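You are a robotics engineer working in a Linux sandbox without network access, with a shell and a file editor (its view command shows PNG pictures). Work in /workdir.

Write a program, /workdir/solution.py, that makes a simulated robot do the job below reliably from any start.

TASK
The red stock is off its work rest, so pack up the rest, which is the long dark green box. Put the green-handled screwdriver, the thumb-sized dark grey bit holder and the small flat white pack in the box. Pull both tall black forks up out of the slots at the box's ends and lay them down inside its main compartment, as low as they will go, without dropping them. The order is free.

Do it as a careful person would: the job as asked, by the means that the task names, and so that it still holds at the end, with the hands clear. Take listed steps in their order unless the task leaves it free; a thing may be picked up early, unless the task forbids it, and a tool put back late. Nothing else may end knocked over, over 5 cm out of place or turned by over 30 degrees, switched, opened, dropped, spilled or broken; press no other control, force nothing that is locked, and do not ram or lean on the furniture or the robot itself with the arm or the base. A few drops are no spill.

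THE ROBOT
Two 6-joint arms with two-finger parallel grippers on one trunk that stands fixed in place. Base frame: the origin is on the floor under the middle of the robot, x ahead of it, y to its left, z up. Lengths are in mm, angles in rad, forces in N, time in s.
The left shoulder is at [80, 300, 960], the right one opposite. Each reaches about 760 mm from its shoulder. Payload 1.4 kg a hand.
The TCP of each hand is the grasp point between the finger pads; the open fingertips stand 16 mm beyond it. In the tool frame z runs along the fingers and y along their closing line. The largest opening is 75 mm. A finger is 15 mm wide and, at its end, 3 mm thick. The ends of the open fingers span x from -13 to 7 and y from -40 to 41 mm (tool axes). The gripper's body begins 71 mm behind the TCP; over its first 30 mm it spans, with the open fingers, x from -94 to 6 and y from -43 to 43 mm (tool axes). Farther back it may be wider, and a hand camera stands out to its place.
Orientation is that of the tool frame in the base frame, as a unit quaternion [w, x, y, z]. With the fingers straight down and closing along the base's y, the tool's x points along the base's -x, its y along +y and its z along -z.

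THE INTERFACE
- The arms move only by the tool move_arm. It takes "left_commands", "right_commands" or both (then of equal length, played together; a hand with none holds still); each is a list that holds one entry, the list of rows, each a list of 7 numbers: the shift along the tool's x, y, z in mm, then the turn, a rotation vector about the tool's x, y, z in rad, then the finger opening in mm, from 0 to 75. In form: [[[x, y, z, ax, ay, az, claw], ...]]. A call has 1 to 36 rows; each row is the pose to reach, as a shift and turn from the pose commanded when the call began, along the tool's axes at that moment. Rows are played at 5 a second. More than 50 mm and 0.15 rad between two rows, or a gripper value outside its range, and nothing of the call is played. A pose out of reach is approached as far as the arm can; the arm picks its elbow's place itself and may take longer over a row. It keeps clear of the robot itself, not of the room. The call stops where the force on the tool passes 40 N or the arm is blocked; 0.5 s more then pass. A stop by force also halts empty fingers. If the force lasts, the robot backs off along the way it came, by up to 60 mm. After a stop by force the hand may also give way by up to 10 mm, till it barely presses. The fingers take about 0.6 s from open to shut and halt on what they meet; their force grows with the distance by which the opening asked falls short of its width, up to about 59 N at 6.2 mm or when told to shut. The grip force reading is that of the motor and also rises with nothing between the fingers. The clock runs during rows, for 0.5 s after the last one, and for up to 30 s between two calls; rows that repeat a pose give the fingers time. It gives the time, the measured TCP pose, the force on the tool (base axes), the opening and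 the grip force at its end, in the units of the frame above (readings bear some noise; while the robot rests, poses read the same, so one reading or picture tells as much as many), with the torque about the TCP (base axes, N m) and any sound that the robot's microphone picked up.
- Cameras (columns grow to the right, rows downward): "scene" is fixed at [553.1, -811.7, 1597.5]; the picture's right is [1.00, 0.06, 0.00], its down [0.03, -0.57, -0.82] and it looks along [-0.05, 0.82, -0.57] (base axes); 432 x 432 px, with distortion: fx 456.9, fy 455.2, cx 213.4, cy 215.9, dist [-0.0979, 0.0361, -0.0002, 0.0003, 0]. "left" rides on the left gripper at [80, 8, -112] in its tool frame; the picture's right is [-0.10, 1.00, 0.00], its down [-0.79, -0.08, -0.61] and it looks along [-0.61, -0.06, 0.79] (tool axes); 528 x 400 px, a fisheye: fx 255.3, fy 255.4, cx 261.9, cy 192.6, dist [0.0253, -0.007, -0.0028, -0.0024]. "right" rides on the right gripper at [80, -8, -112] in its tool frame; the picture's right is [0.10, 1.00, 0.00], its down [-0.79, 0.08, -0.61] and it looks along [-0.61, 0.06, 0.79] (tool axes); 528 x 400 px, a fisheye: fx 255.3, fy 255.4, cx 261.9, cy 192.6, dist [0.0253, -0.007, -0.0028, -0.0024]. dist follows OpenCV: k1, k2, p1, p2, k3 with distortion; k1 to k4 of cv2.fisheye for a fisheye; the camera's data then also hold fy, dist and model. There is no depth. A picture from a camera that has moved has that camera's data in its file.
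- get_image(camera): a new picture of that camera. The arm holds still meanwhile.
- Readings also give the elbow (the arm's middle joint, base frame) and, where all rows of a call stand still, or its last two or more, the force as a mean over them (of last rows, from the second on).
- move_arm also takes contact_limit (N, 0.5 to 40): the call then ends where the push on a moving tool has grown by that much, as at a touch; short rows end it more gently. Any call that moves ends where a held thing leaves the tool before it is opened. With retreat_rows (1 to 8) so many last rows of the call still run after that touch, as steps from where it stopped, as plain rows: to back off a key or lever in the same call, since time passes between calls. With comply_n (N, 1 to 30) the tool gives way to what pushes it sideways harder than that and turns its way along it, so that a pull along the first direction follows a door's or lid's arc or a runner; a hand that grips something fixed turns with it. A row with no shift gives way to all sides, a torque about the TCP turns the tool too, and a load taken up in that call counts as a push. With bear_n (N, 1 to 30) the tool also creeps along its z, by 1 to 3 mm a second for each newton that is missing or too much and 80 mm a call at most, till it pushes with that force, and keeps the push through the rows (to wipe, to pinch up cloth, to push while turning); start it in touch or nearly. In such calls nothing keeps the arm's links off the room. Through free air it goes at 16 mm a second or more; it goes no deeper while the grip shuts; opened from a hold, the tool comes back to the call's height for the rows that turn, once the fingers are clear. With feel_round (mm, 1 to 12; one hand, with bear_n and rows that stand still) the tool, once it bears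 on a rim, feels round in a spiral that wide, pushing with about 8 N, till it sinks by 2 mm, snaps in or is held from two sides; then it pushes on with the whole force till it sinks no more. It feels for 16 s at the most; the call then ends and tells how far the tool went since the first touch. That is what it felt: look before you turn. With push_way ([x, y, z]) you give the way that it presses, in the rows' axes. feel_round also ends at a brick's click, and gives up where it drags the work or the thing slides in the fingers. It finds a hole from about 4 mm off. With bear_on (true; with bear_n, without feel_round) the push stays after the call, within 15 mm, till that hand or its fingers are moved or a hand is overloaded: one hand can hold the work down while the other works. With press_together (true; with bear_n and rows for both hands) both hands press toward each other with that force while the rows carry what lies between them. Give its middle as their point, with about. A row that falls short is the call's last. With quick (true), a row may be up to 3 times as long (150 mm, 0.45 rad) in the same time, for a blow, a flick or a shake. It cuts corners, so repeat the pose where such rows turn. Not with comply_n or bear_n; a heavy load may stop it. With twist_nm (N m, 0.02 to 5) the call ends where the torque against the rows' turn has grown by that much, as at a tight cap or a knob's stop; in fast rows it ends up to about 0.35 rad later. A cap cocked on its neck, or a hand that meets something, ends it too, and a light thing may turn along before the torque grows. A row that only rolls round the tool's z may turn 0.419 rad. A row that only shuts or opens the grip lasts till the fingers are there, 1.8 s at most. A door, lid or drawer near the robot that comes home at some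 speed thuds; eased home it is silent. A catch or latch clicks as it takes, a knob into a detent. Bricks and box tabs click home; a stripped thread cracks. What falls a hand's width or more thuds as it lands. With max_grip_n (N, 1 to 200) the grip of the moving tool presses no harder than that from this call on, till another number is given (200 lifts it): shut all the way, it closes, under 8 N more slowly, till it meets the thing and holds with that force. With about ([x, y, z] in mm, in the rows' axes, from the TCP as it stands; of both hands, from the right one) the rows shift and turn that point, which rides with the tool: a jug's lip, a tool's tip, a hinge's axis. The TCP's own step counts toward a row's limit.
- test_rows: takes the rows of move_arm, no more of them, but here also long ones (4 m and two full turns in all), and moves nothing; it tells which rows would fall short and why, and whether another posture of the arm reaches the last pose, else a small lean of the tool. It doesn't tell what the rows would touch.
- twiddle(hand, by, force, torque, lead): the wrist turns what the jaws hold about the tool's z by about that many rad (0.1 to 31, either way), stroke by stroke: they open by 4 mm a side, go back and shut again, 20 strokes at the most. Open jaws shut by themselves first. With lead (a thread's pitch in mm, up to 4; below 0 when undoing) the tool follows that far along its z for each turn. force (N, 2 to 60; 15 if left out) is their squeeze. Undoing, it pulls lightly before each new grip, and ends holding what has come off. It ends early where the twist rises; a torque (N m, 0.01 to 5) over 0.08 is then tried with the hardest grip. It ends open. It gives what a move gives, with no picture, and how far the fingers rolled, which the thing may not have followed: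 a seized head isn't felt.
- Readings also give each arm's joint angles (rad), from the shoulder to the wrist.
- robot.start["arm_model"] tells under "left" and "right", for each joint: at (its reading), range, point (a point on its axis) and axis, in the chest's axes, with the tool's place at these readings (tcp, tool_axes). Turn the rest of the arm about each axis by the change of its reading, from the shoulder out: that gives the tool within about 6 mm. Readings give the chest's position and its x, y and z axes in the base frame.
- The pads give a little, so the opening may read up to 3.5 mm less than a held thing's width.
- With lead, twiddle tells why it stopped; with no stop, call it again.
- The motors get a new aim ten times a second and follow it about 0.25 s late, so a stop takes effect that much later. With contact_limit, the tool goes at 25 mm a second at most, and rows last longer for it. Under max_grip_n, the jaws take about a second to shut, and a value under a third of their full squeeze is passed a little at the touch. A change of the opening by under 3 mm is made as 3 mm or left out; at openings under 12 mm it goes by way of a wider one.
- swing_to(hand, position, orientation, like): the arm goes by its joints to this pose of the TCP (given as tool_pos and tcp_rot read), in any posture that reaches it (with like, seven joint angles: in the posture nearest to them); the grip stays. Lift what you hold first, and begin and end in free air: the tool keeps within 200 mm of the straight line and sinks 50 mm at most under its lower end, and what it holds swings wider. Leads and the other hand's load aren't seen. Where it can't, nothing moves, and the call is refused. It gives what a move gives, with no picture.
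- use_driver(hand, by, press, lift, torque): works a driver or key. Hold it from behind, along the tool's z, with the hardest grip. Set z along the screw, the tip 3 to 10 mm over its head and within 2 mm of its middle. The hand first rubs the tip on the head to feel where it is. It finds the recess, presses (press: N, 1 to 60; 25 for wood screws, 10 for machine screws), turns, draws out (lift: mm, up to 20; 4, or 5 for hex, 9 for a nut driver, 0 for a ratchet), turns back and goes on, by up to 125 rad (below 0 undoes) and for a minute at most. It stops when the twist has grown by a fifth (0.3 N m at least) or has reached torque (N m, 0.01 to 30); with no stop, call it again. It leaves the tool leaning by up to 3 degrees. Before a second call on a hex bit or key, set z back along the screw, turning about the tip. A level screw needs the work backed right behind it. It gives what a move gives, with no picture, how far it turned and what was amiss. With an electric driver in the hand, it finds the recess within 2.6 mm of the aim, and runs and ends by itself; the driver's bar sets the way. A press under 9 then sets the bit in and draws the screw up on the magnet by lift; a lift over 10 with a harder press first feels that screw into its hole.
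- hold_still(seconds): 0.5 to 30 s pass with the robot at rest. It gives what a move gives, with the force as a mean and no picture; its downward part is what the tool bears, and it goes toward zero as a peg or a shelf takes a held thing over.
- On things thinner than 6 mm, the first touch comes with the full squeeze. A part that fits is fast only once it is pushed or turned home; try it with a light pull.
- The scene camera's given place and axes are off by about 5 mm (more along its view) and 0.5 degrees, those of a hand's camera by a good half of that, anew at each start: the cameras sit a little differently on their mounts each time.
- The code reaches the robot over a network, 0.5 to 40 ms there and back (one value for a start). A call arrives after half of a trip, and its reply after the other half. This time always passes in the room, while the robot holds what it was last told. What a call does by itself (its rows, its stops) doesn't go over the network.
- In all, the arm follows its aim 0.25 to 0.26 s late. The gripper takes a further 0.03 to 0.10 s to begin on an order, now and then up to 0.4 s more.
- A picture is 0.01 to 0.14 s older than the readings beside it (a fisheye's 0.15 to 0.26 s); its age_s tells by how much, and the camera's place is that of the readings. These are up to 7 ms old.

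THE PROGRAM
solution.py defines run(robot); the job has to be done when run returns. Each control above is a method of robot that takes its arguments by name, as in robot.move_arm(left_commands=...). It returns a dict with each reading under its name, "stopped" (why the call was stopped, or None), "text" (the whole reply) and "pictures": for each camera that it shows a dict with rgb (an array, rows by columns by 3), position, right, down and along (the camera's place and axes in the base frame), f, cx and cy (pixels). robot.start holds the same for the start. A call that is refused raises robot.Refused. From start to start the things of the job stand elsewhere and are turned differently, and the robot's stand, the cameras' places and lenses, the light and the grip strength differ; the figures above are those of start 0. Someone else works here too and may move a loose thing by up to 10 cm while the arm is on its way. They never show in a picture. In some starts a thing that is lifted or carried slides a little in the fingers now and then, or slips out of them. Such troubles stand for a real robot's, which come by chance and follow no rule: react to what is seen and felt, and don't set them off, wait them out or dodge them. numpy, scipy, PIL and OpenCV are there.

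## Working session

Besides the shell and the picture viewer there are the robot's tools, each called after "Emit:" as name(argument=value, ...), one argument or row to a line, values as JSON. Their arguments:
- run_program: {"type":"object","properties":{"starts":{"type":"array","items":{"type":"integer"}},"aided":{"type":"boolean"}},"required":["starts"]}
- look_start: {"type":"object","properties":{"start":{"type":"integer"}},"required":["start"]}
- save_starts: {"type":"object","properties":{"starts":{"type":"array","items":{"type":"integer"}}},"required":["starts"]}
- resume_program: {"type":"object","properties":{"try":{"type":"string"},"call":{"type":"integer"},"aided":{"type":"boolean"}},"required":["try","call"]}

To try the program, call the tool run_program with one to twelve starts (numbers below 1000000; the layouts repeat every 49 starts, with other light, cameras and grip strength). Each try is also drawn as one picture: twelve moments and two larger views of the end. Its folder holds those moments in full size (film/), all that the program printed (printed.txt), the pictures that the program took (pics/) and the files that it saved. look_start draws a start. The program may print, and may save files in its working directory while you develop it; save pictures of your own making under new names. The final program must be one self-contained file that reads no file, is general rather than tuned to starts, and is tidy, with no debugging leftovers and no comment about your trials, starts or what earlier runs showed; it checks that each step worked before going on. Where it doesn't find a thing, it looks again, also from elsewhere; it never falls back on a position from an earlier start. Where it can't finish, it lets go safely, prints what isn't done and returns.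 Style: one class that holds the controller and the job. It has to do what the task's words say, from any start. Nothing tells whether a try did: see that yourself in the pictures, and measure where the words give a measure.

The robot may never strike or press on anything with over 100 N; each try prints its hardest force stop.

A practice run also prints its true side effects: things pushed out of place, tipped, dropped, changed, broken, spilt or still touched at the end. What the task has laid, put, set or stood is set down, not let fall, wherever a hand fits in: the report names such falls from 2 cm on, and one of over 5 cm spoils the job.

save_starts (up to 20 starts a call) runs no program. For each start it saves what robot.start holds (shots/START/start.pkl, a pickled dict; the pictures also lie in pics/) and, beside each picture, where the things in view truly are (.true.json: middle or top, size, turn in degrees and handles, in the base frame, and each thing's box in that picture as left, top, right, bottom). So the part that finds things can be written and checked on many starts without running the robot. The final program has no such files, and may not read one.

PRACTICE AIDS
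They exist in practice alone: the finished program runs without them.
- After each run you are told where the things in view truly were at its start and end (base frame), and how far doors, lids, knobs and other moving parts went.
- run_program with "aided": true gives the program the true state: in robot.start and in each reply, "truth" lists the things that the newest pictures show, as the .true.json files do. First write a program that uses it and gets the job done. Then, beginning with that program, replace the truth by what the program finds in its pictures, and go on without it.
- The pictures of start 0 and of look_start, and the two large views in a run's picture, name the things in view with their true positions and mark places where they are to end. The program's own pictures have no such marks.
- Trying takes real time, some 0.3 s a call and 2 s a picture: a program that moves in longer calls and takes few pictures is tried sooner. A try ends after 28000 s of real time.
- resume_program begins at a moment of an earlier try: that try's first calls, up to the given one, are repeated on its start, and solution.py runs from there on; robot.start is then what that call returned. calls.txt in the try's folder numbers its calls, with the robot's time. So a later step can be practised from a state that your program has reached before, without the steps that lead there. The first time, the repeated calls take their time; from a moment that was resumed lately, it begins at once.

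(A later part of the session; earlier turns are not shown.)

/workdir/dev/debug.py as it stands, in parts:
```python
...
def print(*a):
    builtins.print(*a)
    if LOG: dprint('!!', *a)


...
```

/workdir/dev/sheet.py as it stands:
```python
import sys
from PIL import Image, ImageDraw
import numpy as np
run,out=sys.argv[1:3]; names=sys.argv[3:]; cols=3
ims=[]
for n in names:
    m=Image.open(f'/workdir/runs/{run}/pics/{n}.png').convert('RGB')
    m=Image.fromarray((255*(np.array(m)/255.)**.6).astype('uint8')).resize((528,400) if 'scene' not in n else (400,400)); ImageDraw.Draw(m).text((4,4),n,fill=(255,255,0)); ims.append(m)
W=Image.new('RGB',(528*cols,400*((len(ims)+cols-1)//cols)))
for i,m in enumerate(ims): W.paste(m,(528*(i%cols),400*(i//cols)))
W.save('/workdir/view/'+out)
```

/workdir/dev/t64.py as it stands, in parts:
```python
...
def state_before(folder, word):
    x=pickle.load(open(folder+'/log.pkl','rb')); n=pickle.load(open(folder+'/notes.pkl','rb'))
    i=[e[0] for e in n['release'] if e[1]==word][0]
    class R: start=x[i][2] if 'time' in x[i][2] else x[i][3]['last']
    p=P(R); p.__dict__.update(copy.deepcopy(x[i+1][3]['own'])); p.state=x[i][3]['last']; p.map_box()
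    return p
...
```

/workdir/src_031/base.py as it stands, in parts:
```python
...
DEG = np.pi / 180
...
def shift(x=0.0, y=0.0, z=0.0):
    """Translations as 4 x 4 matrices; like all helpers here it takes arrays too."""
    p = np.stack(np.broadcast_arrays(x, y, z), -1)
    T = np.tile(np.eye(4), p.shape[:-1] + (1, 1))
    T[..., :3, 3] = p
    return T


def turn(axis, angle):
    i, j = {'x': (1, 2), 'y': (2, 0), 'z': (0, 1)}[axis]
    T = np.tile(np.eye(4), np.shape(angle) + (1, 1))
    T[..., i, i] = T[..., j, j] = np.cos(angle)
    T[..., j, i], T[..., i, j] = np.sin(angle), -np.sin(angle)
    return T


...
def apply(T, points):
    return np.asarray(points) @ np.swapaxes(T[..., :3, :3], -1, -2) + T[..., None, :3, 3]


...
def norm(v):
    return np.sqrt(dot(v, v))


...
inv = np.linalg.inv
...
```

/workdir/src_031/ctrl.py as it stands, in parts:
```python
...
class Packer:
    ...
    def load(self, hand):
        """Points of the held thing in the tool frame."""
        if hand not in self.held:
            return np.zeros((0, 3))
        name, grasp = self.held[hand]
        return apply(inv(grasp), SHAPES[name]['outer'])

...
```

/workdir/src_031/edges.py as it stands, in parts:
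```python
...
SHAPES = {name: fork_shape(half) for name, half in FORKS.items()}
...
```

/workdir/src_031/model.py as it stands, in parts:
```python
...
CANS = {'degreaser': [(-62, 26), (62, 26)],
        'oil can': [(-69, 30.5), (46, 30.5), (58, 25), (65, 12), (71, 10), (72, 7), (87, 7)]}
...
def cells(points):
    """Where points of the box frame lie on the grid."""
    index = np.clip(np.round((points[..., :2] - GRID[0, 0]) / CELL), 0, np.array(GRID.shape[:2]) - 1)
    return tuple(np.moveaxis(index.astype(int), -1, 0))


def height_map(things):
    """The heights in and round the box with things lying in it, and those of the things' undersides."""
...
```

View /workdir/view/a.png

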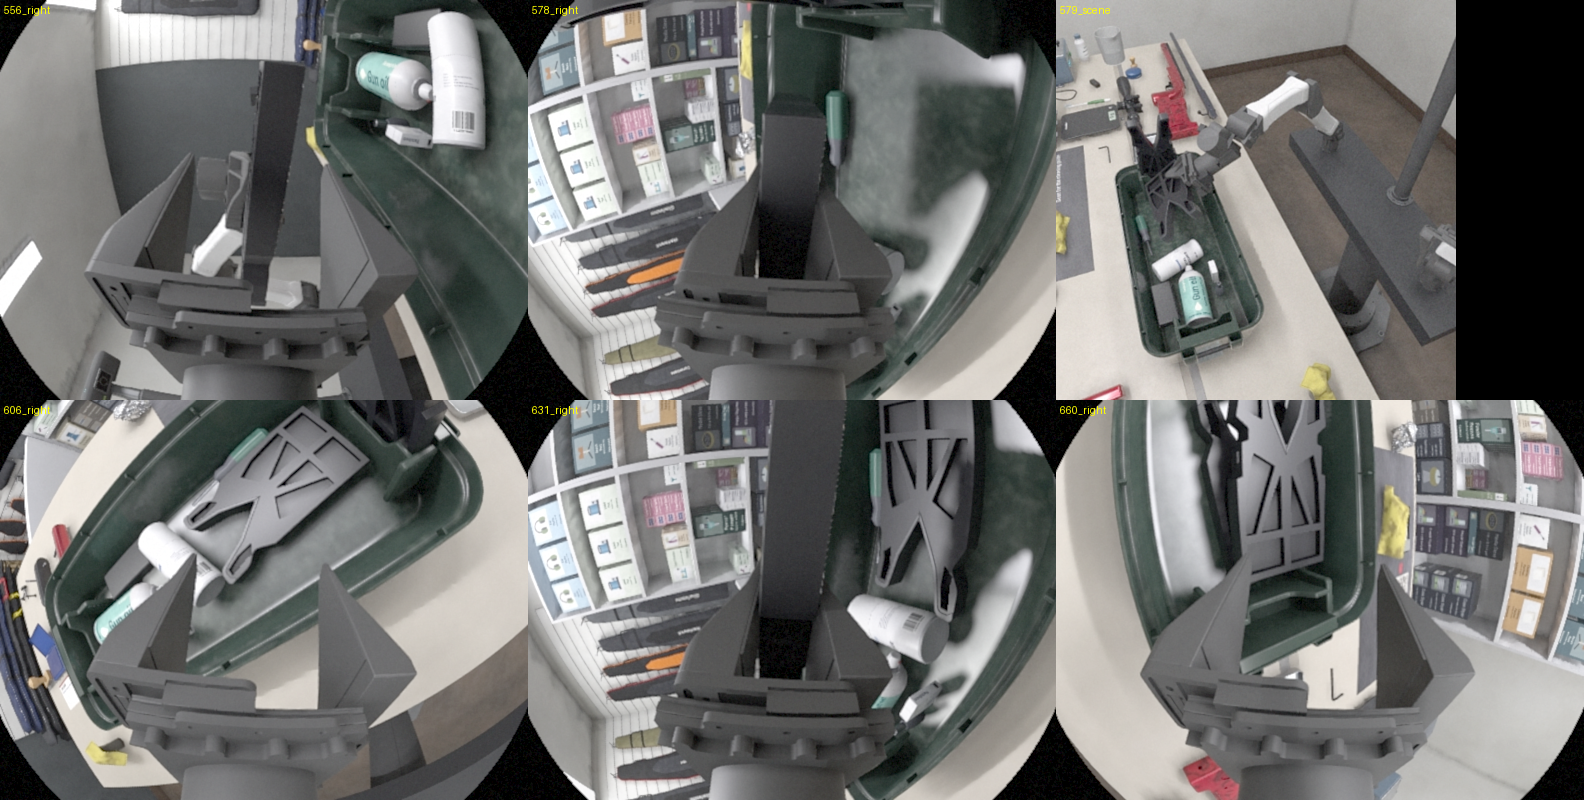

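```bash
cd /workdir && cat > dev/t67.py <<'EOF'
"""room along the box for a flat fork, both ways, no give"""
import sys, glob
sys.argv, args = sys.argv[:1], sys.argv[1:]
exec(open('/workdir/dev/t64.py').read().split("def job")[0])
import re
for f in [f[:-8] for pat in args for f in sorted(glob.glob('/workdir/runs/%s_*/log.pkl'%pat))]:
    try: p=state_before(f,'narrow fork')
    except Exception: continue
    n=pickle.load(open(f+'/notes.pkl','rb')); rel=[e for e in n['release'] if e[1]=='narrow fork']
    D=p.packed['degreaser']; W=p.packed.get('wide fork')
    if W is None: continue
    gap = norm(apply(inv(D) @ p.packed['oil can'], SHAPES['oil can']['outer'])[:, :2]).min() - 26
    truth=re.findall(r'= narrow rest fork\s+\[([^\]]*)\]',open(f+'/debug.txt').read())
    print(f[-16:],'box',p.box[:2,3],'degr',D[:2,3],'%.0f deg'%(np.arctan(D[1,2]/D[0,2])/DEG),'moved %.0f gap %.0f'%(norm((D-p.kept['degreaser'])[:2,3]),gap),'wide',apply(W,[[0,0,100]])[0],int(np.sign(W[1,2])),'| chosen',[(e[2][0],int(e[3]),int(e[4]),e[6][0].round().tolist()) for e in rel][-2:],'true',truth[-1:])
    ground,_=height_map({k:v for k,v in p.packed.items() if k in CANS})
    pts=SHAPES['narrow fork']['dense']-[0,0,100]
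    for way in (1,-1):
        out=[]
        for x in (5,15,25,35):
            ys=np.arange(-140,-80,1.)
            ok=[y for y in ys if ground[cells(apply(shift(x,y)@turn('x',-way*np.pi/2),pts))].max()<42]
            out.append((x,(int(min(ok)),int(max(ok))) if ok else None))
        print('     way',way,out)
EOF
python3 dev/t67.py 030 026 024
```

```text
/030_start349659 box [632.8 109.3] degr [10.5 30.2] 16 deg moved 31 gap 9 wide [  22.9 -129.    24.5] 1 | chosen [('r', 1, -127, [15.0, -125.0, 56.0]), ('r', -1, -123, [35.0, -102.0, 51.0])] true ['  40. -117.   49.']
     way 1 [(5, None), (15, None), (25, None), (35, None)]
     way -1 [(5, None), (15, None), (25, None), (35, (-110, -107))]
/030_start819656 box [674.7 116.1] degr [19.8 32.5] 16 deg moved 32 gap 11 wide [  24.8 -128.9   25.2] 1 | chosen [('r', 1, -256, [15.0, -125.0, 54.0]), ('r', -1, -119, [35.0, -102.0, 51.0])] true ['  38. -115.   49.']
     way 1 [(5, None), (15, None), (25, None), (35, None)]
     way -1 [(5, None), (15, None), (25, None), (35, (-110, -107))]
/030_start865305 box [675.9 101.5] degr [16.2 37.3] 14 deg moved 37 gap 6 wide [  18.5 -124.    24.5] 1 | chosen [('r', 1, -138, [20.0, -122.0, 54.0]), ('r', -1, -106, [35.0, -100.0, 51.0])] true ['  35. -109.   49.']
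     way 1 [(5, None), (15, None), (25, None), (35, None)]
     way -1 [(5, None), (15, None), (25, None), (35, (-110, -99))]
s/030_start98029 box [ 686.  -108.4] degr [14.6 34.7] 14 deg moved 34 gap 10 wide [  10.  -105.    24.5] -1 | chosen [('r', 1, -116, [15.0, -125.0, 50.0]), ('r', -1, -111, [20.0, -98.0, 50.0])] true ['  31. -111.   49.']
     way 1 [(5, None), (15, None), (25, None), (35, None)]
     way -1 [(5, None), (15, None), (25, None), (35, (-110, -102))]
ns/026_start1000 box [675.7 137.3] degr [22.1 33. ] 21 deg moved 32 gap 4 wide [  25.7 -129.7   24.4] 1 | chosen [('r', 1, -441, [0.0, -128.0, 54.0]), ('r', -1, -131, [35.0, -90.0, 61.0])] true ['  44. -124.   49.']
     way 1 [(5, None), (15, None), (25, None), (35, None)]
     way -1 [(5, None), (15, None), (25, None), (35, None)]
ns/026_start1003 box [ 674.5 -105.1] degr [23.5 35.3] 14 deg moved 34 gap 8 wide [  26.  -104.2   24.1] -1 | chosen [('r', 1, -114, [5.0, -125.0, 50.0]), ('r', -1, -109, [35.0, -100.0, 51.0])] true ['  36. -111.   49.']
     way 1 [(5, None), (15, None), (25, None), (35, None)]
     way -1 [(5, None), (15, None), (25, None), (35, (-110, -104))]
uns/026_start993 box [632.8 -49.9] degr [18.9 33.8] 9 deg moved 34 gap 9 wide [ 23.1 -98.2  22.4] -1 | chosen [('r', 1, -109, [10.0, -125.0, 49.0]), ('r', -1, -106, [25.0, -95.0, 48.0])] true ['  39. -104.   49.']
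     way 1 [(5, None), (15, None), (25, None), (35, None)]
     way -1 [(5, None), (15, None), (25, None), (35, (-110, -99))]
uns/024_start139 box [687.1  92.1] degr [19.6 35.2] 9 deg moved 34 gap 5 wide [  27.6 -120.4   25.2] 1 | chosen [('r', 1, -288, [10.0, -125.0, 50.0]), ('r', -1, -107, [25.0, -95.0, 50.0])] true ['  36. -105.   49.']
     way 1 [(5, None), (15, None), (25, None), (35, None)]
     way -1 [(5, None), (15, None), (25, None), (35, (-110, -99))]
uns/024_start141 box [636.7 -49.5] degr [16.3 32. ] 12 deg moved 33 gap 6 wide [ 23.8 -99.4  22.7] -1 | chosen [('r', 1, -114, [5.0, -128.0, 51.0]), ('r', -1, -111, [20.0, -98.0, 49.0])] true ['  32. -103.   49.']
     way 1 [(5, None), (15, None), (25, None), (35, None)]
     way -1 [(5, None), (15, None), (25, None), (35, (-110, -104))]
uns/024_start143 box [682.  114.6] degr [18.3 34.8] 9 deg moved 35 gap 10 wide [  25.  -121.7   25.3] 1 | chosen [('r', 1, -526, [0.0, -125.0, 51.0]), ('r', -1, -107, [35.0, -98.0, 52.0])] true ['  39. -107.   49.']
     way 1 [(5, None), (15, None), (25, None), (35, None)]
     way -1 [(5, None), (15, None), (25, None), (35, (-110, -99))]
uns/024_start144 box [685.7 120.2] degr [14.2 39.1] 15 deg moved 40 gap 3 wide [  21.6 -121.2   24.5] 1 | chosen [('r', 1, -501, [0.0, -125.0, 50.0]), ('r', -1, -107, [25.0, -95.0, 50.0])] true ['  31. -107.   49.']
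     way 1 [(5, None), (15, None), (25, None), (35, None)]
     way -1 [(5, None), (15, None), (25, None), (35, (-110, -99))]
uns/024_start145 box [672.  107.9] degr [21.  35.9] 8 deg moved 35 gap 7 wide [  22.8 -120.4   23.7] 1 | chosen [('r', 1, -243, [10.0, -125.0, 50.0]), ('r', -1, -106, [35.0, -98.0, 50.0])] true ['  38. -108.   49.']
     way 1 [(5, None), (15, None), (25, None), (35, None)]
     way -1 [(5, None), (15, None), (25, None), (35, (-110, -97))]
uns/024_start148 box [673.4 155.6] degr [19.  25.3] 5 deg moved 25 gap 15 wide [  22.8 -125.6   25.2] 1 | chosen [('r', 1, -523, [0.0, -125.0, 58.0]), ('r', -1, -115, [35.0, -100.0, 51.0])] true ['  45. -108.   49.']
     way 1 [(5, None), (15, None), (25, None), (35, None)]
     way -1 [(5, None), (15, None), (25, None), (35, (-110, -107))]
uns/024_start158 box [683.1 -85.8] degr [26.3 31. ] 9 deg moved 29 gap 12 wide [  22.2 -112.1   22.1] -1 | chosen [('r', 1, -117, [20.0, -125.0, 53.0]), ('r', -1, -106, [35.0, -100.0, 49.0])] true ['  36. -113.   49.']
     way 1 [(5, None), (15, None), (25, None), (35, None)]
     way -1 [(5, None), (15, None), (25, None), (35, (-110, -104))]
uns/024_start184 box [677.9   9.9] degr [13.  28.3] 18 deg moved 29 gap 10 wide [  22.4 -129.5   23.4] 1 | chosen [('r', 1, -129, [35.0, -118.0, 60.0]), ('r', -1, -131, [30.0, -92.0, 60.0])] true ['  39. -115.   55.']
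     way 1 [(5, None), (15, None), (25, None), (35, None)]
     way -1 [(5, None), (15, None), (25, None), (35, None)]
```

```bash
cd /workdir && for r in runs/024_* runs/026_* runs/030_*; do echo "== $r"; grep -E '# (room|tool|refind degreaser)' $r/debug.txt | tail -n +2 | sed -E 's/([0-9]\.[0-9])[0-9]+/\1/g' | cut -c1-100; done | head -190
```

```text
== runs/024_start139
   # room 48.7 38.1 36.9 0.1
   # tool left -6.6 [ -1.3   1.1   0.6 -40.5  -2.1]
   # refind degreaser 0.7 [ 2.1 -0.7 -0.  -0.   0.   0. ]
   # room 26.4 23.5 21.7 7.6
   # tool left -3.9 [ -1.1   1.    0.7 -39.  -12. ]
   # refind degreaser 0.8 [-0.2 -2.6  0.  -0.   0.  -0.2]
   # room 16.9 17.7 15.8 11.5
   # tool left -7.2 [ -1.1   1.    0.6 -40.1  -4.1]
   # refind degreaser 0.9 [ 2.1 -2.3  0.  -0.   0.  -0.3]
   # room 6.2 10.8 6.0 13.3
   # tool left -0.6 [ -0.8   0.8   0.9 -39.9 -11. ]
   # refind degreaser 0.8 [-10.2   3.7   0.3   0.    0.    0.2]
   # room -0.3 5.1 3.9 17.4
== runs/024_start141
   # room 47.5 34.6 34.0 0.2
   # tool right -0.0 [  0.2   0.6   1.9 -40.3  -0.5]
   # refind degreaser 0.4 [-4.1 -6.5 -0.3 -0.   0.   2. ]
   # room 28.0 16.5 16.1 2.1
   # tool right -0.0 [  0.4   0.7   2.2 -40.3  -2.3]
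   # refind degreaser 0.3 [-6.5  2.  -0.3  0.   0.  -5.7]
   # room 18.2 9.5 8.4 8.1
   # tool right -0.0 [  0.2   0.5   2.  -40.3  -0.8]
   # refind degreaser 0.4 [ 1.5  1.4 -0.1  0.   0.  -4.3]
   # room 16.8 11.2 10.0 10.5
   # tool right -0.0 [  0.4   0.5   2.  -40.3  -0.5]
   # refind degreaser 0.3 [16.9  0.5 -0.2 -0.  -0.  -0.7]
   # room 13.6 7.6 6.1 10.6
   # tool right -0.0 [  1.1   0.9  -0.4 -40.3  -6.1]
   # refind degreaser 0.6 [ 1.5 -6.8 -0.5 -0.   0.  -0.8]
   # room 14.9 10.4 8.9 11.7
   # tool right -0.0 [  1.1   1.   -0.4 -40.3  -6.5]
   # refind degreaser 0.5 [ 0.5 -5.5 -0.8 -0.   0.   0.4]
   # room 13.0 7.8 6.3 11.3
   # tool right -0.0 [  0.8   0.8   2.1 -40.3  -5.3]
   # refind degreaser 0.5 [14.8 -3.   0.1  0.  -0.  -0.7]
   # room 13.6 8.2 6.5 11.3
   # tool right -0.0 [  0.3   0.5   1.8 -40.3 -11.5]
   # refind degreaser 0.6 [ 2.2 -1.8 -0.1  0.   0.  -0.8]
   # room 6.5 6.1 5.0 14.2
== runs/024_start143
   # room 45.8 40.9 32.6 0.0
   # tool left -2.1 [ -1.2   1.    0.7 -40.5 -11.5]
   # refind degreaser 0.6 [-1.   0.6  0.   0.  -0.   0.1]
   # room 19.7 16.5 8.9 3.3
   # tool left -2.7 [ -1.2   1.    0.7 -40.3 -12. ]
   # refind degreaser 0.6 [-0.2 -1.1 -0.2 -0.  -0.   0. ]
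   # room 12.8 14.2 6.2 7.9
   # tool left -3.2 [ -1.1   0.9   0.7 -40.3 -11.6]
   # refind degreaser 0.7 [-1.1 -1.  -0.2 -0.  -0.  -0.2]
   # room 8.4 12.6 4.8 11.2
   # tool left -5.0 [ -0.7   0.8  -2.1 -41.7  -0.6]
   # room 0.8 10.1 2.9 16.9
== runs/024_start144
   # room 45.6 36.8 33.0 0.3
   # tool left -2.9 [ -1.2   1.    0.7 -41.7 -10.9]
   # refind degreaser 0.7 [ 0.3  2.2 -0.2  0.   0.   0.1]
   # room 27.1 22.0 17.7 3.9
   # tool left -3.1 [ -1.2   1.    0.7 -39.9 -12. ]
   # refind degreaser 0.6 [ 1.2  2.3 -0.3  0.   0.  -0.1]
   # room 16.1 11.4 7.0 4.7
   # tool left -3.3 [ -1.2   1.    0.7 -40.7 -12. ]
   # refind degreaser 0.7 [ 1.   3.1 -0.   0.   0.  -0.7]
   # room 16.5 13.5 9.3 7.3
   # tool left -4.9 [ -1.2   0.9   0.6 -39.3 -12. ]
   # refind degreaser 0.6 [-3.2 -3.1 -0.3  0.   0.   0.9]
   # room 1.6 2.8 -1.5 11.5
== runs/024_start145
   # room 44.8 38.5 33.3 0.1
   # tool left -2.0 [ -1.2   1.    0.7 -40.1 -12. ]
   # refind degreaser 0.6 [ 0.9  3.3  0.1 -0.  -0.  -0. ]
   # room 30.0 27.7 22.2 4.3
   # tool left -2.2 [ -1.1   0.9   0.7 -40.4 -12. ]
   # refind degreaser 0.8 [-0.6  2.3  0.   0.   0.  -0. ]
   # room 14.3 18.9 14.1 12.7
   # tool left -5.7 [ -0.8   0.8  -2.1 -44.1   0.8]
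   # room -1.6 6.5 3.3 18.1
== runs/024_start148
   # room 46.4 39.8 33.9 0.0
   # tool left -2.5 [ -1.2   1.    0.7 -40.3 -12. ]
   # refind degreaser 0.8 [-1.5  2.6  0.  -0.  -0.  -0.1]
   # room 25.3 26.0 18.9 7.4
   # tool left -2.1 [ -1.1   0.9   0.8 -40.6 -12. ]
   # refind degreaser 0.8 [ 2.1 -2.7  0.2  0.  -0.   0.7]
   # room 5.7 15.2 12.8 21.4
== runs/024_start158
   # room 36.5 38.5 30.3 10.0
   # tool right -0.0 [  0.3   0.7   2.1 -40.3  -1.4]
   # refind degreaser 0.5 [-0.   1.6 -0.7 -0.   0.   1.4]
   # room 17.1 18.6 15.0 10.0
   # tool right -0.0 [  0.1   0.6   1.9 -40.3  -5.9]
   # refind degreaser 0.6 [ 0.3 -4.3 -0.7  0.   0.  -0.1]
   # room 4.1 11.6 9.3 17.6
== runs/024_start184
   # room 46.2 35.2 35.6 0.0
   # tool right -0.0 [  0.3   0.8   2.3 -40.2  -2.9]
   # refind degreaser 0.5 [-0.3 -4.9 -0.2  0.  -0.   1.4]
   # room 31.5 22.2 22.3 2.8
   # tool right -0.8 [  0.8   1.1  -0.6 -40.3  -4.6]
   # refind degreaser 0.7 [-1.3 -5.6 -0.6 -0.   0.   1.3]
   # room 25.1 16.0 16.0 3.7
   # tool right -0.0 [  0.8   1.1  -0.6 -40.3  -5.5]
   # refind degreaser 0.6 [-0.8 -2.8 -0.5 -0.   0.   2.1]
   # room 16.0 10.0 9.6 7.6
   # tool right -0.0 [  0.9   1.   -0.6 -40.3  -5.7]
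   # refind degreaser 0.7 [-0.3 -3.3 -0.5  0.   0.   1.8]
   # room 15.7 9.7 9.3 7.6
== runs/026_start1000
   # room 45.0 30.3 30.9 0.0
   # tool left -1.7 [ -1.2   1.    0.8 -40.9 -12. ]
   # refind degreaser 0.7 [ 1.7  5.5 -0.2  0.   0.  -0.1]
   # room 23.5 15.0 15.4 4.9
   # tool left -0.5 [ -1.1   0.9   0.9 -40.  -11.9]
   # refind degreaser 0.9 [ 1.8  3.4 -0.1  0.   0.   0.2]
   # room 13.1 4.4 6.1 5.7
== runs/026_start1003
   # room 35.5 33.7 29.5 7.3
   # tool right -0.0 [  0.9   1.   -0.5 -40.3  -6. ]
   # refind degreaser 0.8 [ 0.9  0.1 -0.8 -0.   0.   0.2]
   # room 21.2 20.2 16.7 8.1
   # tool right -0.0 [  0.3   0.7   1.8 -40.3   0.3]
   # refind degreaser 0.7 [ 0.9 -2.3 -0.2  0.   0.  -0.4]
   # room 9.3 10.4 7.1 10.9
   # tool right -0.0 [  0.6   0.7   2.2 -40.3  -2.4]
   # refind degreaser 0.5 [ 2.4 -1.6 -0.2  0.   0.  -0.6]
   # room 4.4 8.0 4.2 12.9
== runs/026_start993
   # room 46.0 40.0 32.6 0.0
   # tool right -0.0 [  0.2   0.6   1.8 -40.3 -11.6]
   # refind degreaser 0.7 [ 2.5  3.7 -0.3 -0.  -0.   0.1]
   # room 12.8 20.0 14.7 16.8
   # tool right -0.0 [ -0.    0.6   1.6 -15.5 -10.3]
   # refind degreaser 0.5 [-0.2  1.9 -0.3 -0.   0.   2.1]
   # room 13.7 22.2 17.0 18.0
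   # tool right -0.0 [  0.6   0.7   2.2 -15.5  -2.1]
   # refind degreaser 0.3 [-0.2 -3.5 -0.2 -0.  -0.  -3. ]
   # room 1.1 9.3 4.0 17.8
== runs/030_start349659
   # room 46.7 36.9 35.4 0.1
   # tool right -0.0 [  0.3   0.8   1.9 -40.3  -0.6]
   # refind degreaser 0.6 [-1.7 -3.9 -0.2  0.   0.  -0.1]
   # room 29.7 18.7 17.5 0.9
   # tool right -0.0 [  0.6   0.9   2.3 -40.3  -3.3]
   # refind degreaser 0.5 [ 0.4 -2.  -0.2  0.   0.  -0.3]
   # room 17.2 10.7 8.6 6.8
   # tool right -0.0 [  0.7   0.9   2.3 -40.3  -3.6]
   # refind degreaser 0.4 [16.4 -2.6 -0.  -0.  -0.  -0.2]
   # room 12.6 10.6 6.8 6.6
   # tool right -0.0 [  0.5   0.8   2.  -40.3  -1.4]
   # refind degreaser 0.4 [ 9.5  0.9  0.1  0.  -0.  -0.4]
   # room 13.3 9.2 7.0 9.0
   # tool right -0.0 [  0.9   1.   -0.6 -40.3  -5.7]
   # refind degreaser 0.5 [-1.1 -2.8 -0.4 -0.   0.   1.2]
   # room 12.3 9.2 6.8 10.3
   # tool right -0.0 [  0.9   1.   -0.5 -40.3  -5.9]
   # refind degreaser 0.6 [ 1.1 -6.5 -0.5 -0.   0.   1.3]
   # room 11.5 8.6 6.3 10.4
   # tool right -0.0 [  1.    1.   -0.6 -40.3  -5.7]
   # refind degreaser 0.5 [ 1.1 -7.9 -0.5 -0.   0.   0.3]
   # room 11.8 9.0 6.7 10.3
== runs/030_start819656
   # room 44.4 36.9 31.6 0.0
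   # tool left -1.8 [ -1.2   1.    0.8 -40.7 -11.9]
   # refind degreaser 0.8 [ 1.9  3.8 -0.2 -0.   0.   0.3]
   # room 20.1 13.8 9.5 2.9
   # tool left -2.4 [ -1.2   1.    0.7 -40.4 -12. ]
   # refind degreaser 0.8 [-0.2  3.8 -0.2  0.   0.   0. ]
   # room 14.6 12.4 7.2 6.2
   # tool left -3.7 [ -1.2   1.    0.7 -40.5 -10.1]
   # refind degreaser 0.7 [ 0.8  2.4 -0.2  0.   0.  -0.1]
   # room 11.6 11.2 5.8 8.1
   # tool left -3.7 [ -1.1   0.9   0.7 -40.8  -9.7]
   # refind degreaser 0.8 [-0.2  4.3  0.  -0.   0.  -0.4]
   # room 9.6 11.4 5.8 10.1
== runs/030_start865305
   # room 47.5 39.6 35.9 0.3
   # tool left -3.9 [ -1.2   1.    0.7 -40.   -7.4]
   # refind degreaser 0.8 [-1.5  0.7 -0.   0.   0.   0.4]
   # room 22.0 21.4 17.0 8.4
   # tool left -3.9 [ -1.2   0.9   0.7 -40.  -12. ]
   # refind degreaser 0.8 [-1.1 -1.7  0.   0.  -0.  -0.3]
   # room 10.5 12.0 7.5 10.8
   # tool left -3.6 [ -1.1   0.9   0.7 -40.3 -11.9]
   # refind degreaser 0.8 [ 0.3 -1.5  0.1  0.   0.  -0.1]
   # room 3.1 5.9 1.3 12.2
== runs/030_start98029
   # room 49.2 49.6 32.9 2.8
   # tool right -0.0 [  0.3   0.8   2.1 -40.3  -1.5]
   # refind degreaser 0.4 [ 1.5  0.4  0.3 -0.   0.   0.8]
   # room 31.1 31.1 23.4 4.0
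```

```bash
cd /workdir && awk '/# room/{c++} c>=1&&c<=3' runs/024_start184/debug.txt | cut -c1-170 | head -110
```

```text
   # room 46.28734546022772 35.237260022773526 35.64140544612721 0.05617709883817848
   # tool right -0.08315047535003153 [  0.3   0.8   2.3 -40.2  -2.9]
 92  414s l n 32 at [-427.4  378.   264.5] q [-25. -26.  85.  80.  90.  -0.] F [1.6, 0.6, 4.1] w 75.0 0.1  
 93  418s r n 3 at [-424.6 -402.   259.6] q [-26. -26.  87.  78.  90.  -0.] F [-1.1, -0.8, -2.4] w 0.0 37.8  
 94  430s r n 22 at [-14.  -75.1 146.4] q [ 15.  52.  36.  47.  81. 107.] F [-11.5, -3.2, -4.8] w 0.0 37.8  
 95  431s get_image {'camera': 'scene'}
   # check box 0.5035714285714286 [ 0.   0.2  0.   0.  -0.   0. ]
 96  433s hold_still {'seconds': 0.7}
 97  434s get_image {'camera': 'right'}
   # refind degreaser 0.5454545454545454 [-0.3 -4.9 -0.2  0.  -0.   1.4]
 98  436s r n 5 at [-11.9 -78.1 119.6] q [ 15.  53.  37.  46.  80. 107.] F [-8.5, -0.9, -4.0] w 0.0 37.9  
 99  437s r n 3 at [ -2.2 -80.2 118.7] q [ 14.  55.  35.  45.  79. 107.] F [0.9, 0.8, 1.8] w 0.0 37.9  
100  437s r n 4 at [ -2.4 -80.7  94.4] q [ 14.  56.  37.  44.  79. 107.] F [3.7, 0.5, 2.4] w 0.0 37.5  
101  438s r n 2 at [ -1.2 -78.9  90.9] q [ 14.  57.  36.  44.  78. 107.] F [-6.5, -1.7, -1.3] w 0.0 37.8  
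102  439s r n 4 at [  2.8 -79.1  81.8] q [ 14.  59.  36.  43.  78. 108.] F [-1.6, -0.4, -0.4] w 0.0 37.4  
103  440s r n 4 at [  5.3 -75.4  68.7] q [ 14.  61.  34.  44.  77. 109.] F [-8.7, -2.2, -0.1] w 0.0 38.1  
104  441s r n 4 at [  3.5 -71.7  48.7] q [ 14.  62.  37.  41.  75. 110.] F [1.1, 0.8, 2.1] w 0.0 37.6  
105  442s r n 5 at [  2.8 -64.6  45. ] q [ 13.  64.  34.  41.  71. 110.] F [-9.8, -2.4, -1.3] w 0.0 37.9  
106  443s r n 2 at [  0.  -63.8  44.1] q [ 14.  64.  34.  42.  71. 110.] F [-8.5, -1.8, -1.4] w 0.0 38.1  
107  444s r n 2 at [  1.  -64.8  49.3] q [ 13.  64.  33.  43.  71. 109.] F [-12.6, -2.4, -1.6] w 0.0 37.4  
108  445s r n 3 at [ -4.6 -56.6  35.4] q [ 14.  64.  36.  41.  71. 110.] F [10.8, 1.0, 0.9] w 0.0 38.0  
109  447s r n 4 at [ -5.6 -51.7  48.2] q [ 15.  62.  38.  40.  72. 110.] F [9.0, 1.1, 1.1] w 0.0 38.0  
110  448s r n 3 at [ -8.  -46.   50.9] q [ 16.  61.  39.  39.  72. 111.] F [9.5, 2.0, 0.9] w 0.0 38.3  
111  450s r n 2 at [ -9.5 -41.6  52.6] q [ 16.  61.  39.  39.  73. 111.] F [4.9, 0.5, 0.9] w 0.0 38.3  
112  451s r n 3 at [-13.  -36.5  41.7] q [ 17.  60.  42.  37.  73. 112.] F [1.6, 0.8, -0.9] w 0.0 37.7  
113  452s r n 3 at [-13.7 -31.9  57.5] q [ 17.  60.  40.  38.  73. 112.] F [-1.8, 0.0, -1.4] w 0.0 37.9  
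114  453s r n 3 at [-14.2 -29.3  54.2] q [ 18.  59.  42.  37.  74. 113.] F [-2.8, -1.8, 0.1] w 0.0 38.0  
   = white degreaser can  [11. 16. 38.] {'yaw': -67.0, 'tilt': 90, 'foot_top_z': [903.0, 973.0]}
   = gun oil spray can    [  6. 149.  42.] {'yaw': -2.0, 'tilt': 90, 'foot_top_z': [907.0, 977.0]}
115  459s r n 4 at [-11.3 -35.3  69. ] q [ 17.  59.  39.  39.  75. 111.] F [-6.9, -2.3, -0.8] w 0.0 38.1  
116  460s r n 4 at [ -6.3 -48.2  69.9] q [ 16.  59.  38.  40.  75. 110.] F [-0.8, 0.0, 0.6] w 0.0 37.9  
117  461s r n 3 at [ -7.8 -52.6  74.3] q [ 15.  59.  37.  41.  74. 108.] F [5.5, 1.8, 1.3] w 0.0 38.3  
118  463s r n 4 at [ -9.2 -53.7  79.8] q [ 16.  59.  37.  42.  75. 107.] F [-0.9, -0.4, -1.4] w 0.0 37.8  
119  464s r n 5 at [-10.9 -58.7 106.9] q [ 15.  56.  36.  44.  75. 106.] F [-4.7, -1.6, -2.4] w 0.0 37.9  
120  465s r n 3 at [-11.  -60.2 115.4] q [ 15.  56.  36.  44.  76. 106.] F [-10.4, -2.5, -4.2] w 0.0 37.4  
121  466s r n 3 at [-15.5 -63.8 121.4] q [ 15.  53.  38.  44.  77. 106.] F [-4.8, -2.4, -2.8] w 0.0 37.6  
122  467s r n 4 at [-18.4 -65.4 144.8] q [ 15.  51.  37.  45.  77. 106.] F [-2.9, -2.0, -3.2] w 0.0 38.6  
123  468s r n 3 at [-18.1 -66.4 147.9] q [ 15.  51.  37.  45.  78. 106.] F [-3.1, 0.0, -2.2] w 75.0 0.0  
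124  470s r n 3 at [-36.6 -43.1 172.8] q [ 19.  47.  39.  45.  82. 104.] F [6.6, 2.3, 2.1] w 75.0 0.0  
125  470s hold_still {'seconds': 0.7}
126  472s get_image {'camera': 'right'}
   # look after degreaser 0.6363636363636364 [18.8 16.7 38. ] [0.9 0.4 0. ]
   = white degreaser can  [12. 15. 38.] {'yaw': -67.0, 'tilt': 90, 'foot_top_z': [902.0, 973.0]}
   = degreaser cap        [59. 35. 38.] {'yaw': -67.0, 'tilt': 90, 'foot_top_z': [902.0, 974.0]}
   # room 31.559045868623308 22.224121297063157 22.347918966210276 2.804377320888434
   # tool right -0.8563926777681218 [  0.8   1.1  -0.6 -40.3  -4.6]
127  487s r n 3 at [-36.8 -44.  174.1] q [ 19.  47.  39.  45.  83. 104.] F [7.8, 3.0, 2.7] w 0.0 36.5  
128  501s r n 32 at [-11.2 -47.6 142. ] q [ 16.  53.  39.  29.  46. -58.] F [-9.3, -1.7, -2.3] w 0.0 36.8  
129  502s get_image {'camera': 'scene'}
   # check box 0.5056603773584906 [ 0.1  0.5  0.   0.  -0.  -0. ]
130  503s hold_still {'seconds': 0.7}
131  504s get_image {'camera': 'right'}
   # refind degreaser 0.7121212121212122 [-1.3 -5.6 -0.6 -0.   0.   1.3]
132  505s r n 6 at [ -8.  -47.4 120.4] q [ 15.  54.  41.  26.  45. -58.] F [-4.2, -1.5, 0.4] w 0.0 37.1  
133  506s r n 4 at [ -6.7 -48.4  99.5] q [ 15.  55.  44.  24.  45. -58.] F [1.9, 1.0, 2.5] w 0.0 36.3  
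134  507s r n 3 at [ -2.2 -50.   88.3] q [ 15.  55.  45.  21.  46. -59.] F [5.3, 1.0, 0.9] w 0.0 35.9  
135  508s r n 3 at [ -1.1 -52.5  80.8] q [ 15.  55.  47.  20.  46. -59.] F [6.5, 1.7, 1.1] w 0.0 36.1  
136  509s r n 3 at [  1.2 -57.   69.6] q [ 15.  56.  49.  18.  46. -60.] F [7.7, 3.2, 1.9] w 0.0 36.6  
137  510s r n 3 at [  2.  -56.5  68.3] q [ 15.  56.  48.  19.  45. -61.] F [-2.7, -0.1, 1.0] w 0.0 36.3  
138  511s r n 5 at [  1.6 -58.6  42. ] q [ 14.  61.  42.  26.  44. -67.] F [-11.9, -1.9, -1.4] w 0.0 35.9  
139  512s r n 5 at [ -2.8 -57.2  32.1] q [ 14.  64.  36.  34.  44. -71.] F [-1.9, -0.9, 0.6] w 0.0 36.7  
140  513s r n 2 at [ -3.  -56.4  33.9] q [ 14.  65.  34.  35.  43. -72.] F [-9.9, -2.0, -0.8] w 0.0 36.7  
141  513s r n 3 at [ -6.8 -49.8  21.9] q [ 15.  65.  36.  34.  43. -71.] F [9.6, 1.4, 0.4] w 0.0 36.5  
142  514s r n 4 at [ -9.1 -43.8  36. ] q [ 16.  62.  39.  31.  45. -70.] F [8.9, 2.2, -1.7] w 0.0 36.2  
143  515s r n 2 at [-10.8 -39.8  38.4] q [ 16.  62.  39.  31.  45. -70.] F [-3.8, -1.5, -2.2] w 0.0 36.7  
144  516s r n 2 at [-10.4 -36.1  32.7] q [ 17.  62.  40.  29.  45. -69.] F [-0.2, -1.0, -0.4] w 0.0 36.7  
145  517s r n 2 at [-14.8 -31.9  35.9] q [ 17.  61.  42.  29.  45. -69.] F [11.5, 3.0, 1.1] w 0.0 36.6  
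146  518s r n 2 at [-14.7 -30.6  42.9] q [ 17.  61.  41.  29.  45. -69.] F [-3.6, -1.2, -1.7] w 0.0 36.5  
147  520s r n 3 at [-13.3 -28.6  41.7] q [ 18.  61.  41.  28.  46. -68.] F [0.7, -1.5, -0.2] w 0.0 36.5  
   = white degreaser can  [ 8. 24. 38.] {'yaw': -67.0, 'tilt': 90, 'foot_top_z': [908.0, 967.0]}
   = gun oil spray can    [  6. 149.  43.] {'yaw': -2.0, 'tilt': 90, 'foot_top_z': [908.0, 977.0]}
148  529s r n 4 at [-12.6 -32.7  42.9] q [ 17.  60.  42.  27.  46. -67.] F [-0.8, 0.2, -2.3] w 0.0 36.6  
149  530s r n 5 at [ -7.6 -43.4  57.6] q [ 16.  59.  43.  26.  45. -65.] F [-2.5, 1.0, -2.1] w 0.0 36.3  
150  531s r n 4 at [ -8.2 -43.6  74.9] q [ 16.  56.  45.  25.  45. -64.] F [9.1, 2.4, 0.7] w 0.0 36.4  
151  532s r n 3 at [-10.  -43.5  78.5] q [ 16.  56.  44.  26.  46. -64.] F [0.3, -0.2, -2.8] w 0.0 36.5  
152  533s r n 4 at [ -9.9 -42.5 115.4] q [ 16.  56.  38.  30.  46. -63.] F [5.0, 0.3, 2.8] w 0.0 35.8  
153  534s r n 3 at [-13.5 -43.6  96.9] q [ 16.  55.  41.  30.  46. -63.] F [-1.5, -1.3, -1.6] w 0.0 37.0  
154  535s r n 5 at [-14.1 -42.9 129.9] q [ 16.  54.  38.  31.  46. -63.] F [7.0, 1.7, 1.4] w 0.0 36.8  
155  536s r n 2 at [-16.6 -44.5 131. ] q [ 16.  54.  38.  32.  45. -63.] F [11.5, 3.0, 3.2] w 0.0 36.5  
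156  537s r n 3 at [-17.1 -43.9 129.8] q [ 16.  54.  38.  32.  45. -63.] F [3.5, 1.4, -0.2] w 75.0 0.0  
157  546s r n 34 at [-53.7 -38.7 192.1] q [ 23.  39.  48.  42.  93. 110.] F [-6.1, -2.5, -2.8] w 75.0 0.1  
158  547s hold_still {'seconds': 0.7}
159  548s get_image {'camera': 'right'}
   # look after degreaser 0.7727272727272727 [15.8 22.3 38. ] [ 0.9  0.4 -0. ]
   = white degreaser can  [ 8. 23. 38.] {'yaw': -67.0, 'tilt': 90, 'foot_top_z': [908.0, 968.0]}
   = degreaser cap        [56. 43. 38.] {'yaw': -67.0, 'tilt': 90, 'foot_top_z': [908.0, 968.0]}
   # room 25.19205224735697 16.06233898227282 16.029902599450388 3.7564581342015795
   # tool right -0.029109177324512635 [  0.8   1.1  -0.6 -40.3  -5.5]
160  562s r n 3 at [-52.5 -40.  189.6] q [ 22.  40.  48.  42.  93. 110.] F [-2.9, -0.5, -1.3] w 0.0 36.4  
161  572s r n 33 at [-15.7 -43.1 125.7] q [ 16.  54.  39.  31.  46. -60.] F [-0.1, -0.3, -0.3] w 0.0 36.4  
162  573s get_image {'camera': 'scene'}
   # check box 0.5 [-0.  0.  0.  0. -0.  0.]
163  574s hold_still {'seconds': 0.7}
164  575s get_image {'camera': 'right'}
   # refind degreaser 0.6818181818181818 [-0.8 -2.8 -0.5 -0.   0.   2.1]
165  576s r n 3 at [-11.8 -43.1 115.5] q [ 16.  55.  39.  29.  46. -60.] F [4.5, 1.5, 2.7] w 0.0 36.1  
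166  577s r n 3 at [ -7.9 -42.6  97.7] q [ 16.  56.  41.  27.  46. -59.] F [3.6, 2.3, 1.2] w 0.0 36.8  
167  578s r n 2 at [ -7.4 -45.4  97.4] q [ 16.  56.  41.  27.  46. -60.] F [2.5, 1.2, 1.2] w 0.0 36.8  
168  579s r n 4 at [ -5.5 -48.1  81.7] q [ 16.  57.  42.  26.  46. -60.] F [0.3, 0.6, 1.8] w 0.0 36.5  
169  580s r n 3 at [ -4.1 -51.   68.1] q [ 15.  57.  44.  24.  46. -60.] F [2.2, 0.4, 1.3] w 0.0 36.8  
170  581s r n 3 at [ -2.7 -51.1  60.3] q [ 15.  59.  43.  25.  45. -62.] F [6.6, 2.2, 2.6] w 0.0 36.6  
171  582s r n 5 at [ -5.5 -53.8  46.2] q [ 15.  59.  44.  27.  45. -67.] F [-10.3, -1.8, -1.3] w 0.0 36.9  
172  583s r n 5 at [ -5.2 -50.8  36.9] q [ 15.  64.  35.  34.  44. -72.] F [-8.5, -1.6, -1.4] w 0.0 36.1  
173  584s r n 2 at [ -6.5 -50.5  36.5] q [ 15.  65.  33.  36.  44. -72.] F [-9.0, -2.4, -0.5] w 0.0 36.7  
174  585s r n 4 at [-11.8 -43.3  21.2] q [ 16.  64.  38.  33.  44. -71.] F [12.6, 2.4, 1.2] w 0.0 36.6  
175  586s r n 4 at [-12.4 -35.1  37.8] q [ 17.  63.  38.  32.  45. -70.] F [9.4, 1.8, 0.7] w 0.0 36.3  
176  586s r n 2 at [-15.9 -34.4  33.1] q [ 17.  63.  38.  33.  45. -70.] F [8.2, 1.6, -0.1] w 0.0 36.5  
177  587s r n 2 at [-15.4 -31.8  37.4] q [ 17.  63.  38.  32.  45. -70.] F [-3.9, -1.6, -1.6] w 0.0 36.0  
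178  588s r n 2 at [-15.9 -29.   34.4] q [ 18.  62.  40.  30.  46. -69.] F [1.7, -0.9, -1.1] w 0.0 36.2  
179  589s r n 2 at [-15.  -28.6  42.4] q [ 18.  62.  39.  31.  46. -69.] F [8.1, 0.9, 1.5] w 0.0 36.9  
```

```bash
cd /workdir && for r in runs/021_* runs/022_* runs/023_* runs/024_* runs/026_* runs/030_*; do echo "$(basename $r) $(grep -m1 '# cans' $r/debug.txt | sed -E "s/.*'oil can': \(array\(\[([^]]*)\]\).*/\1/") | $(grep -A2 '# look after oil can' $r/debug.txt | grep -v button | sed -E 's/([0-9]\.[0-9]{2})[0-9]+/\1/g; s/.tilt.*//; s/# look after oil can//; s/= gun oil spray can//' | tr -s ' ' | tr '\n' ' ' | cut -c1-200)"; done
```

```text
021_start126  -1.8, 114.4,  42.9 |  0.59 [ -0.5 148.8 12. 0. 0. -90.9]  = green hex driver [-259. 176. 11.] {'yaw': -90.0,   [ 8. 149. 42.] {'yaw': -1.0,  
021_start132  -1.3, 113.8,  42.7 |  0.66 [-10.8 155.1 12. 0. 0. -92.9]  = green hex driver [-259. 176. 11.] {'yaw': -90.0,  
021_start138  -1. , 114.2,  42.8 |  0.58 [ 3.4 150.4 12. 0. 0. -92.4]  = green hex driver [-259. 176. 11.] {'yaw': -90.0,  
021_start166   1. , 114.4,  42.4 |  0.70 [ 2. 152.6 12. 0. 0. -94.6]  = green hex driver [-259. 176. 11.] {'yaw': -90.0,  
022_start11  -0.5, 113.8,  42.5 |  0.6 [ -3.3 143.7 42.5] [-0. -1. -0.]  [ 1. 154. 42.] {'yaw': -2.0,  
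022_start14  -1.2, 113. ,  42.7 |  0.60 [ 5. 142. 42.5] [-0. -1. -0.]  [ 8. 152. 42.] {'yaw': -3.0,  
022_start5  -0.9, 113.4,  42.7 |  0.48 [ -5.2 144.6 42.5] [-0. -1. -0.]  [ 1. 152. 42.] {'yaw': -1.0,  
022_start9  -0.5, 112.5,  42.6 |  0.60 [ 0.8 140.9 42.5] [-0.1 -1. -0. ]  [ 5. 152. 42.] {'yaw': -4.0,  
023_start1  -1. , 112.9,  42.7 |  0.56 [ 4.1 136.9 42.5] [-0.1 -1. -0. ]  [ 8. 148. 43.] {'yaw': -3.0,  
023_start10  -0.9, 112.7,  42.7 |  0.59 [ 12.4 146. 42.5] [-0.1 -1. -0. ]  [ 19. 154. 42.] {'yaw': 175.0,  
023_start15  -0.2, 114.7,  42.7 |  0.60 [ 13.8 136.2 42.5] [-0.1 -1. -0. ]  [ 17. 144. 42.] {'yaw': 173.0,  
023_start8  -0.9, 112.9,  42.6 |  0.68 [ -1.8 144.5 42.5] [-0.1 -1. 0. ]  [ 5. 150. 42.] {'yaw': -4.0,  
024_start139  -0.3, 113.7,  42.7 |  0.36 [ 1. 129.9 42.5] [-0.1 -1. -0. ]  [ 7. 151. 42.] {'yaw': -3.0,  --  0.48 [ 3. 142.6 42.5] [-0. -1. -0.]  [ 7. 151. 42.] {'yaw': -3.0,  
024_start141   1.4, 115.6,  42.6 |  0.61 [ 3.3 140.9 42.5] [-0. -1. -0.]  [ 7. 150. 42.] {'yaw': -2.0,  
024_start143  -0.1, 113.7,  42.6 |  0.59 [ 0.1 146.8 42.5] [-0.1 -1. 0. ]  [ 5. 154. 42.] {'yaw': -4.0,  
024_start144  -1. , 113.4,  42.7 |  0.50 [ 0.4 144.2 42.5] [-0. -1. -0.]  [ 7. 152. 42.] {'yaw': -3.0,  
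024_start145   1.2, 114.5,  42.7 |  0.60 [ -1. 143.9 42.5] [-0.1 -1. -0. ]  [ 3. 151. 42.] {'yaw': -4.0,  
024_start148  -0.4, 113. ,  42.7 |  0.60 [ -3.3 143. 42.5] [-0.1 -1. -0. ]  [ 1. 152. 43.] {'yaw': -4.0,  
024_start158  -0.5, 113.8,  42.6 |  0.74 [ 4.2 144.2 42.5] [-0. -1. -0.]  [ 8. 154. 42.] {'yaw': -2.0,  
024_start184   0.4, 114.5,  42.5 |  0.41 [ 1.3 141.5 42.5] [-0. -1. -0.]  [ 6. 149. 42.] {'yaw': -2.0,  
026_start1000  -0.3, 113.4,  42.5 |  0.62 [ 13.1 141. 42.5] [-0.1 -1. -0. ]  [ 19. 149. 42.] {'yaw': 176.0,  
026_start1003  -0.6, 113.1,  42.7 |  0.58 [ 8.5 146.3 42.5] [ 0. -1. -0.]  [ 7. 154. 42.] {'yaw': -179.0,  
026_start993  -0.4, 113.7,  42.6 |  0.59 [ -1.2 144.7 42.5] [-0.1 -1. 0. ]  [ 6. 152. 42.] {'yaw': -4.0,  
030_start349659  -0.9, 114.2,  42.6 |  0.64 [ 1. 142.6 42.5] [-0.1 -1. -0. ]  [ 6. 151. 42.] {'yaw': -3.0,  
030_start819656   0. , 113.4,  42.6 |  0.65 [ 4.8 146.1 42.5] [-0. -1. -0.]  [ 9. 154. 42.] {'yaw': -3.0,  
030_start865305  -0.6, 114. ,  42.7 |  0.57 [ 1.9 145.7 42.5] [-0. -1. -0.]  [ 6. 155. 43.] {'yaw': -2.0,  
030_start98029  -0.9, 114.8,  42.7 |  0.37 [-16.2 143.5 42.5] [-0. -1. -0.]  [-13. 153. 43.] {'yaw': 0.0,  --  0.37 [-16.2 143.5 42.5] [-0. -1. -0.]  [-13. 153. 43.] {'yaw': 0.0,  
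```

```bash
cd /workdir && python3 - <<'EOF'
import re,glob,numpy as np
for f in [f for pat in ('021','024','026','030') for f in sorted(glob.glob('runs/%s_*/debug.txt'%pat))]:
    t=open(f).read()
    d=re.findall(r'= white degreaser can\s+\[([^\]]*)\]',t); o=re.findall(r'= gun oil spray can\s+\[([^\]]*)\]',t)
    room=re.findall(r'# room (.*)',t)
    if d and o:
        d=np.array(d[-1].split(),float)[:2]; o=np.array(o[-1].split(),float)[:2]
        print(f[5:-10],'degreaser true %.0f'%np.linalg.norm(d-[18,-3]),'thought %.0f'%(38-float(room[-1].split()[2])),'oil true %.0f'%np.linalg.norm(o-[4,116]),o-[4,116])
    for m in re.finditer(r'# hand over.*\n(?:.*\n){0,6}',t):
        print('      ',[x for x in re.findall(r' q \[([^\]]*)\]',m.group(0))][-1:], m.group(0).split('\n')[0][:90])
EOF
python3 dev/sheet.py 031_start862668 a.png $(ls runs/031_start862668/pics | grep png | tail -3 | sed 's/.png//')
```

```text
021_start126 degreaser true 35 thought 34 oil true 33 [ 4. 33.]
       ['  8.  18. 104. -46.  15. -35.'] # hand over -1.9804568062354349 [-50.   22.  181.4 -11.5   1.4  47.5]
021_start132 degreaser true 36 thought 29 oil true 38 [-8. 37.]
021_start138 degreaser true 36 thought 36 oil true 33 [ 3. 33.]
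       [' 14.  27.  89. -33.  15. -49.'] # hand over -5.240320065033779 [-116.9   33.   212.8   -4.6    2.9   53.9]
021_start166 degreaser true 32 thought 29 oil true 36 [ 2. 36.]
024_start139 degreaser true 35 thought 34 oil true 35 [ 3. 35.]
024_start141 degreaser true 40 thought 33 oil true 34 [ 3. 34.]
       ['  5.  24. 100. -41.  13. -54.'] # hand over -2.907548875785018 [-47.9  29.2 199.7  -4.2   3.4  61.1]
024_start143 degreaser true 36 thought 35 oil true 38 [ 1. 38.]
024_start144 degreaser true 38 thought 40 oil true 36 [ 3. 36.]
024_start145 degreaser true 35 thought 35 oil true 35 [-1. 35.]
024_start148 degreaser true 28 thought 25 oil true 36 [-3. 36.]
024_start158 degreaser true 33 thought 29 oil true 38 [ 4. 38.]
       ['  3.  33.  81. -10.  20. -93.'] # hand over -3.769238070682964 [-69.6  43.4 204.1  -9.2  -1.4  79.2]
024_start184 degreaser true 31 thought 29 oil true 33 [ 2. 33.]
       [' 15.  39.  67.  -1.  34. -76.'] # hand over -3.4435396740793607 [-57.7  49.5 193.1  -0.8   2.2  59.9]
026_start1000 degreaser true 30 thought 32 oil true 36 [15. 33.]
026_start1003 degreaser true 38 thought 34 oil true 38 [ 3. 38.]
       ['  1.  23.  90.  -6.  18. -86.'] # hand over -2.578193366012539 [-44.1  28.4 192.8 -10.8  -1.7  68.4]
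026_start993 degreaser true 37 thought 34 oil true 36 [ 2. 36.]
       ['  7.  19.  93.  -4.  21. -79.'] # hand over -2.605373584536994 [-42.9  38.5 185.   -4.4  -0.4  59.1]
030_start349659 degreaser true 35 thought 31 oil true 35 [ 2. 35.]
030_start819656 degreaser true 32 thought 32 oil true 38 [ 5. 38.]
030_start865305 degreaser true 38 thought 37 oil true 39 [ 2. 39.]
030_start98029 degreaser true 38 thought 34 oil true 41 [-17.  37.]
       ['  2.  22.  52.  64.  23. -99.'] # hand over -6.822995153405962 [-124.6   19.   250.   -18.6  -20.7   55.2]
```

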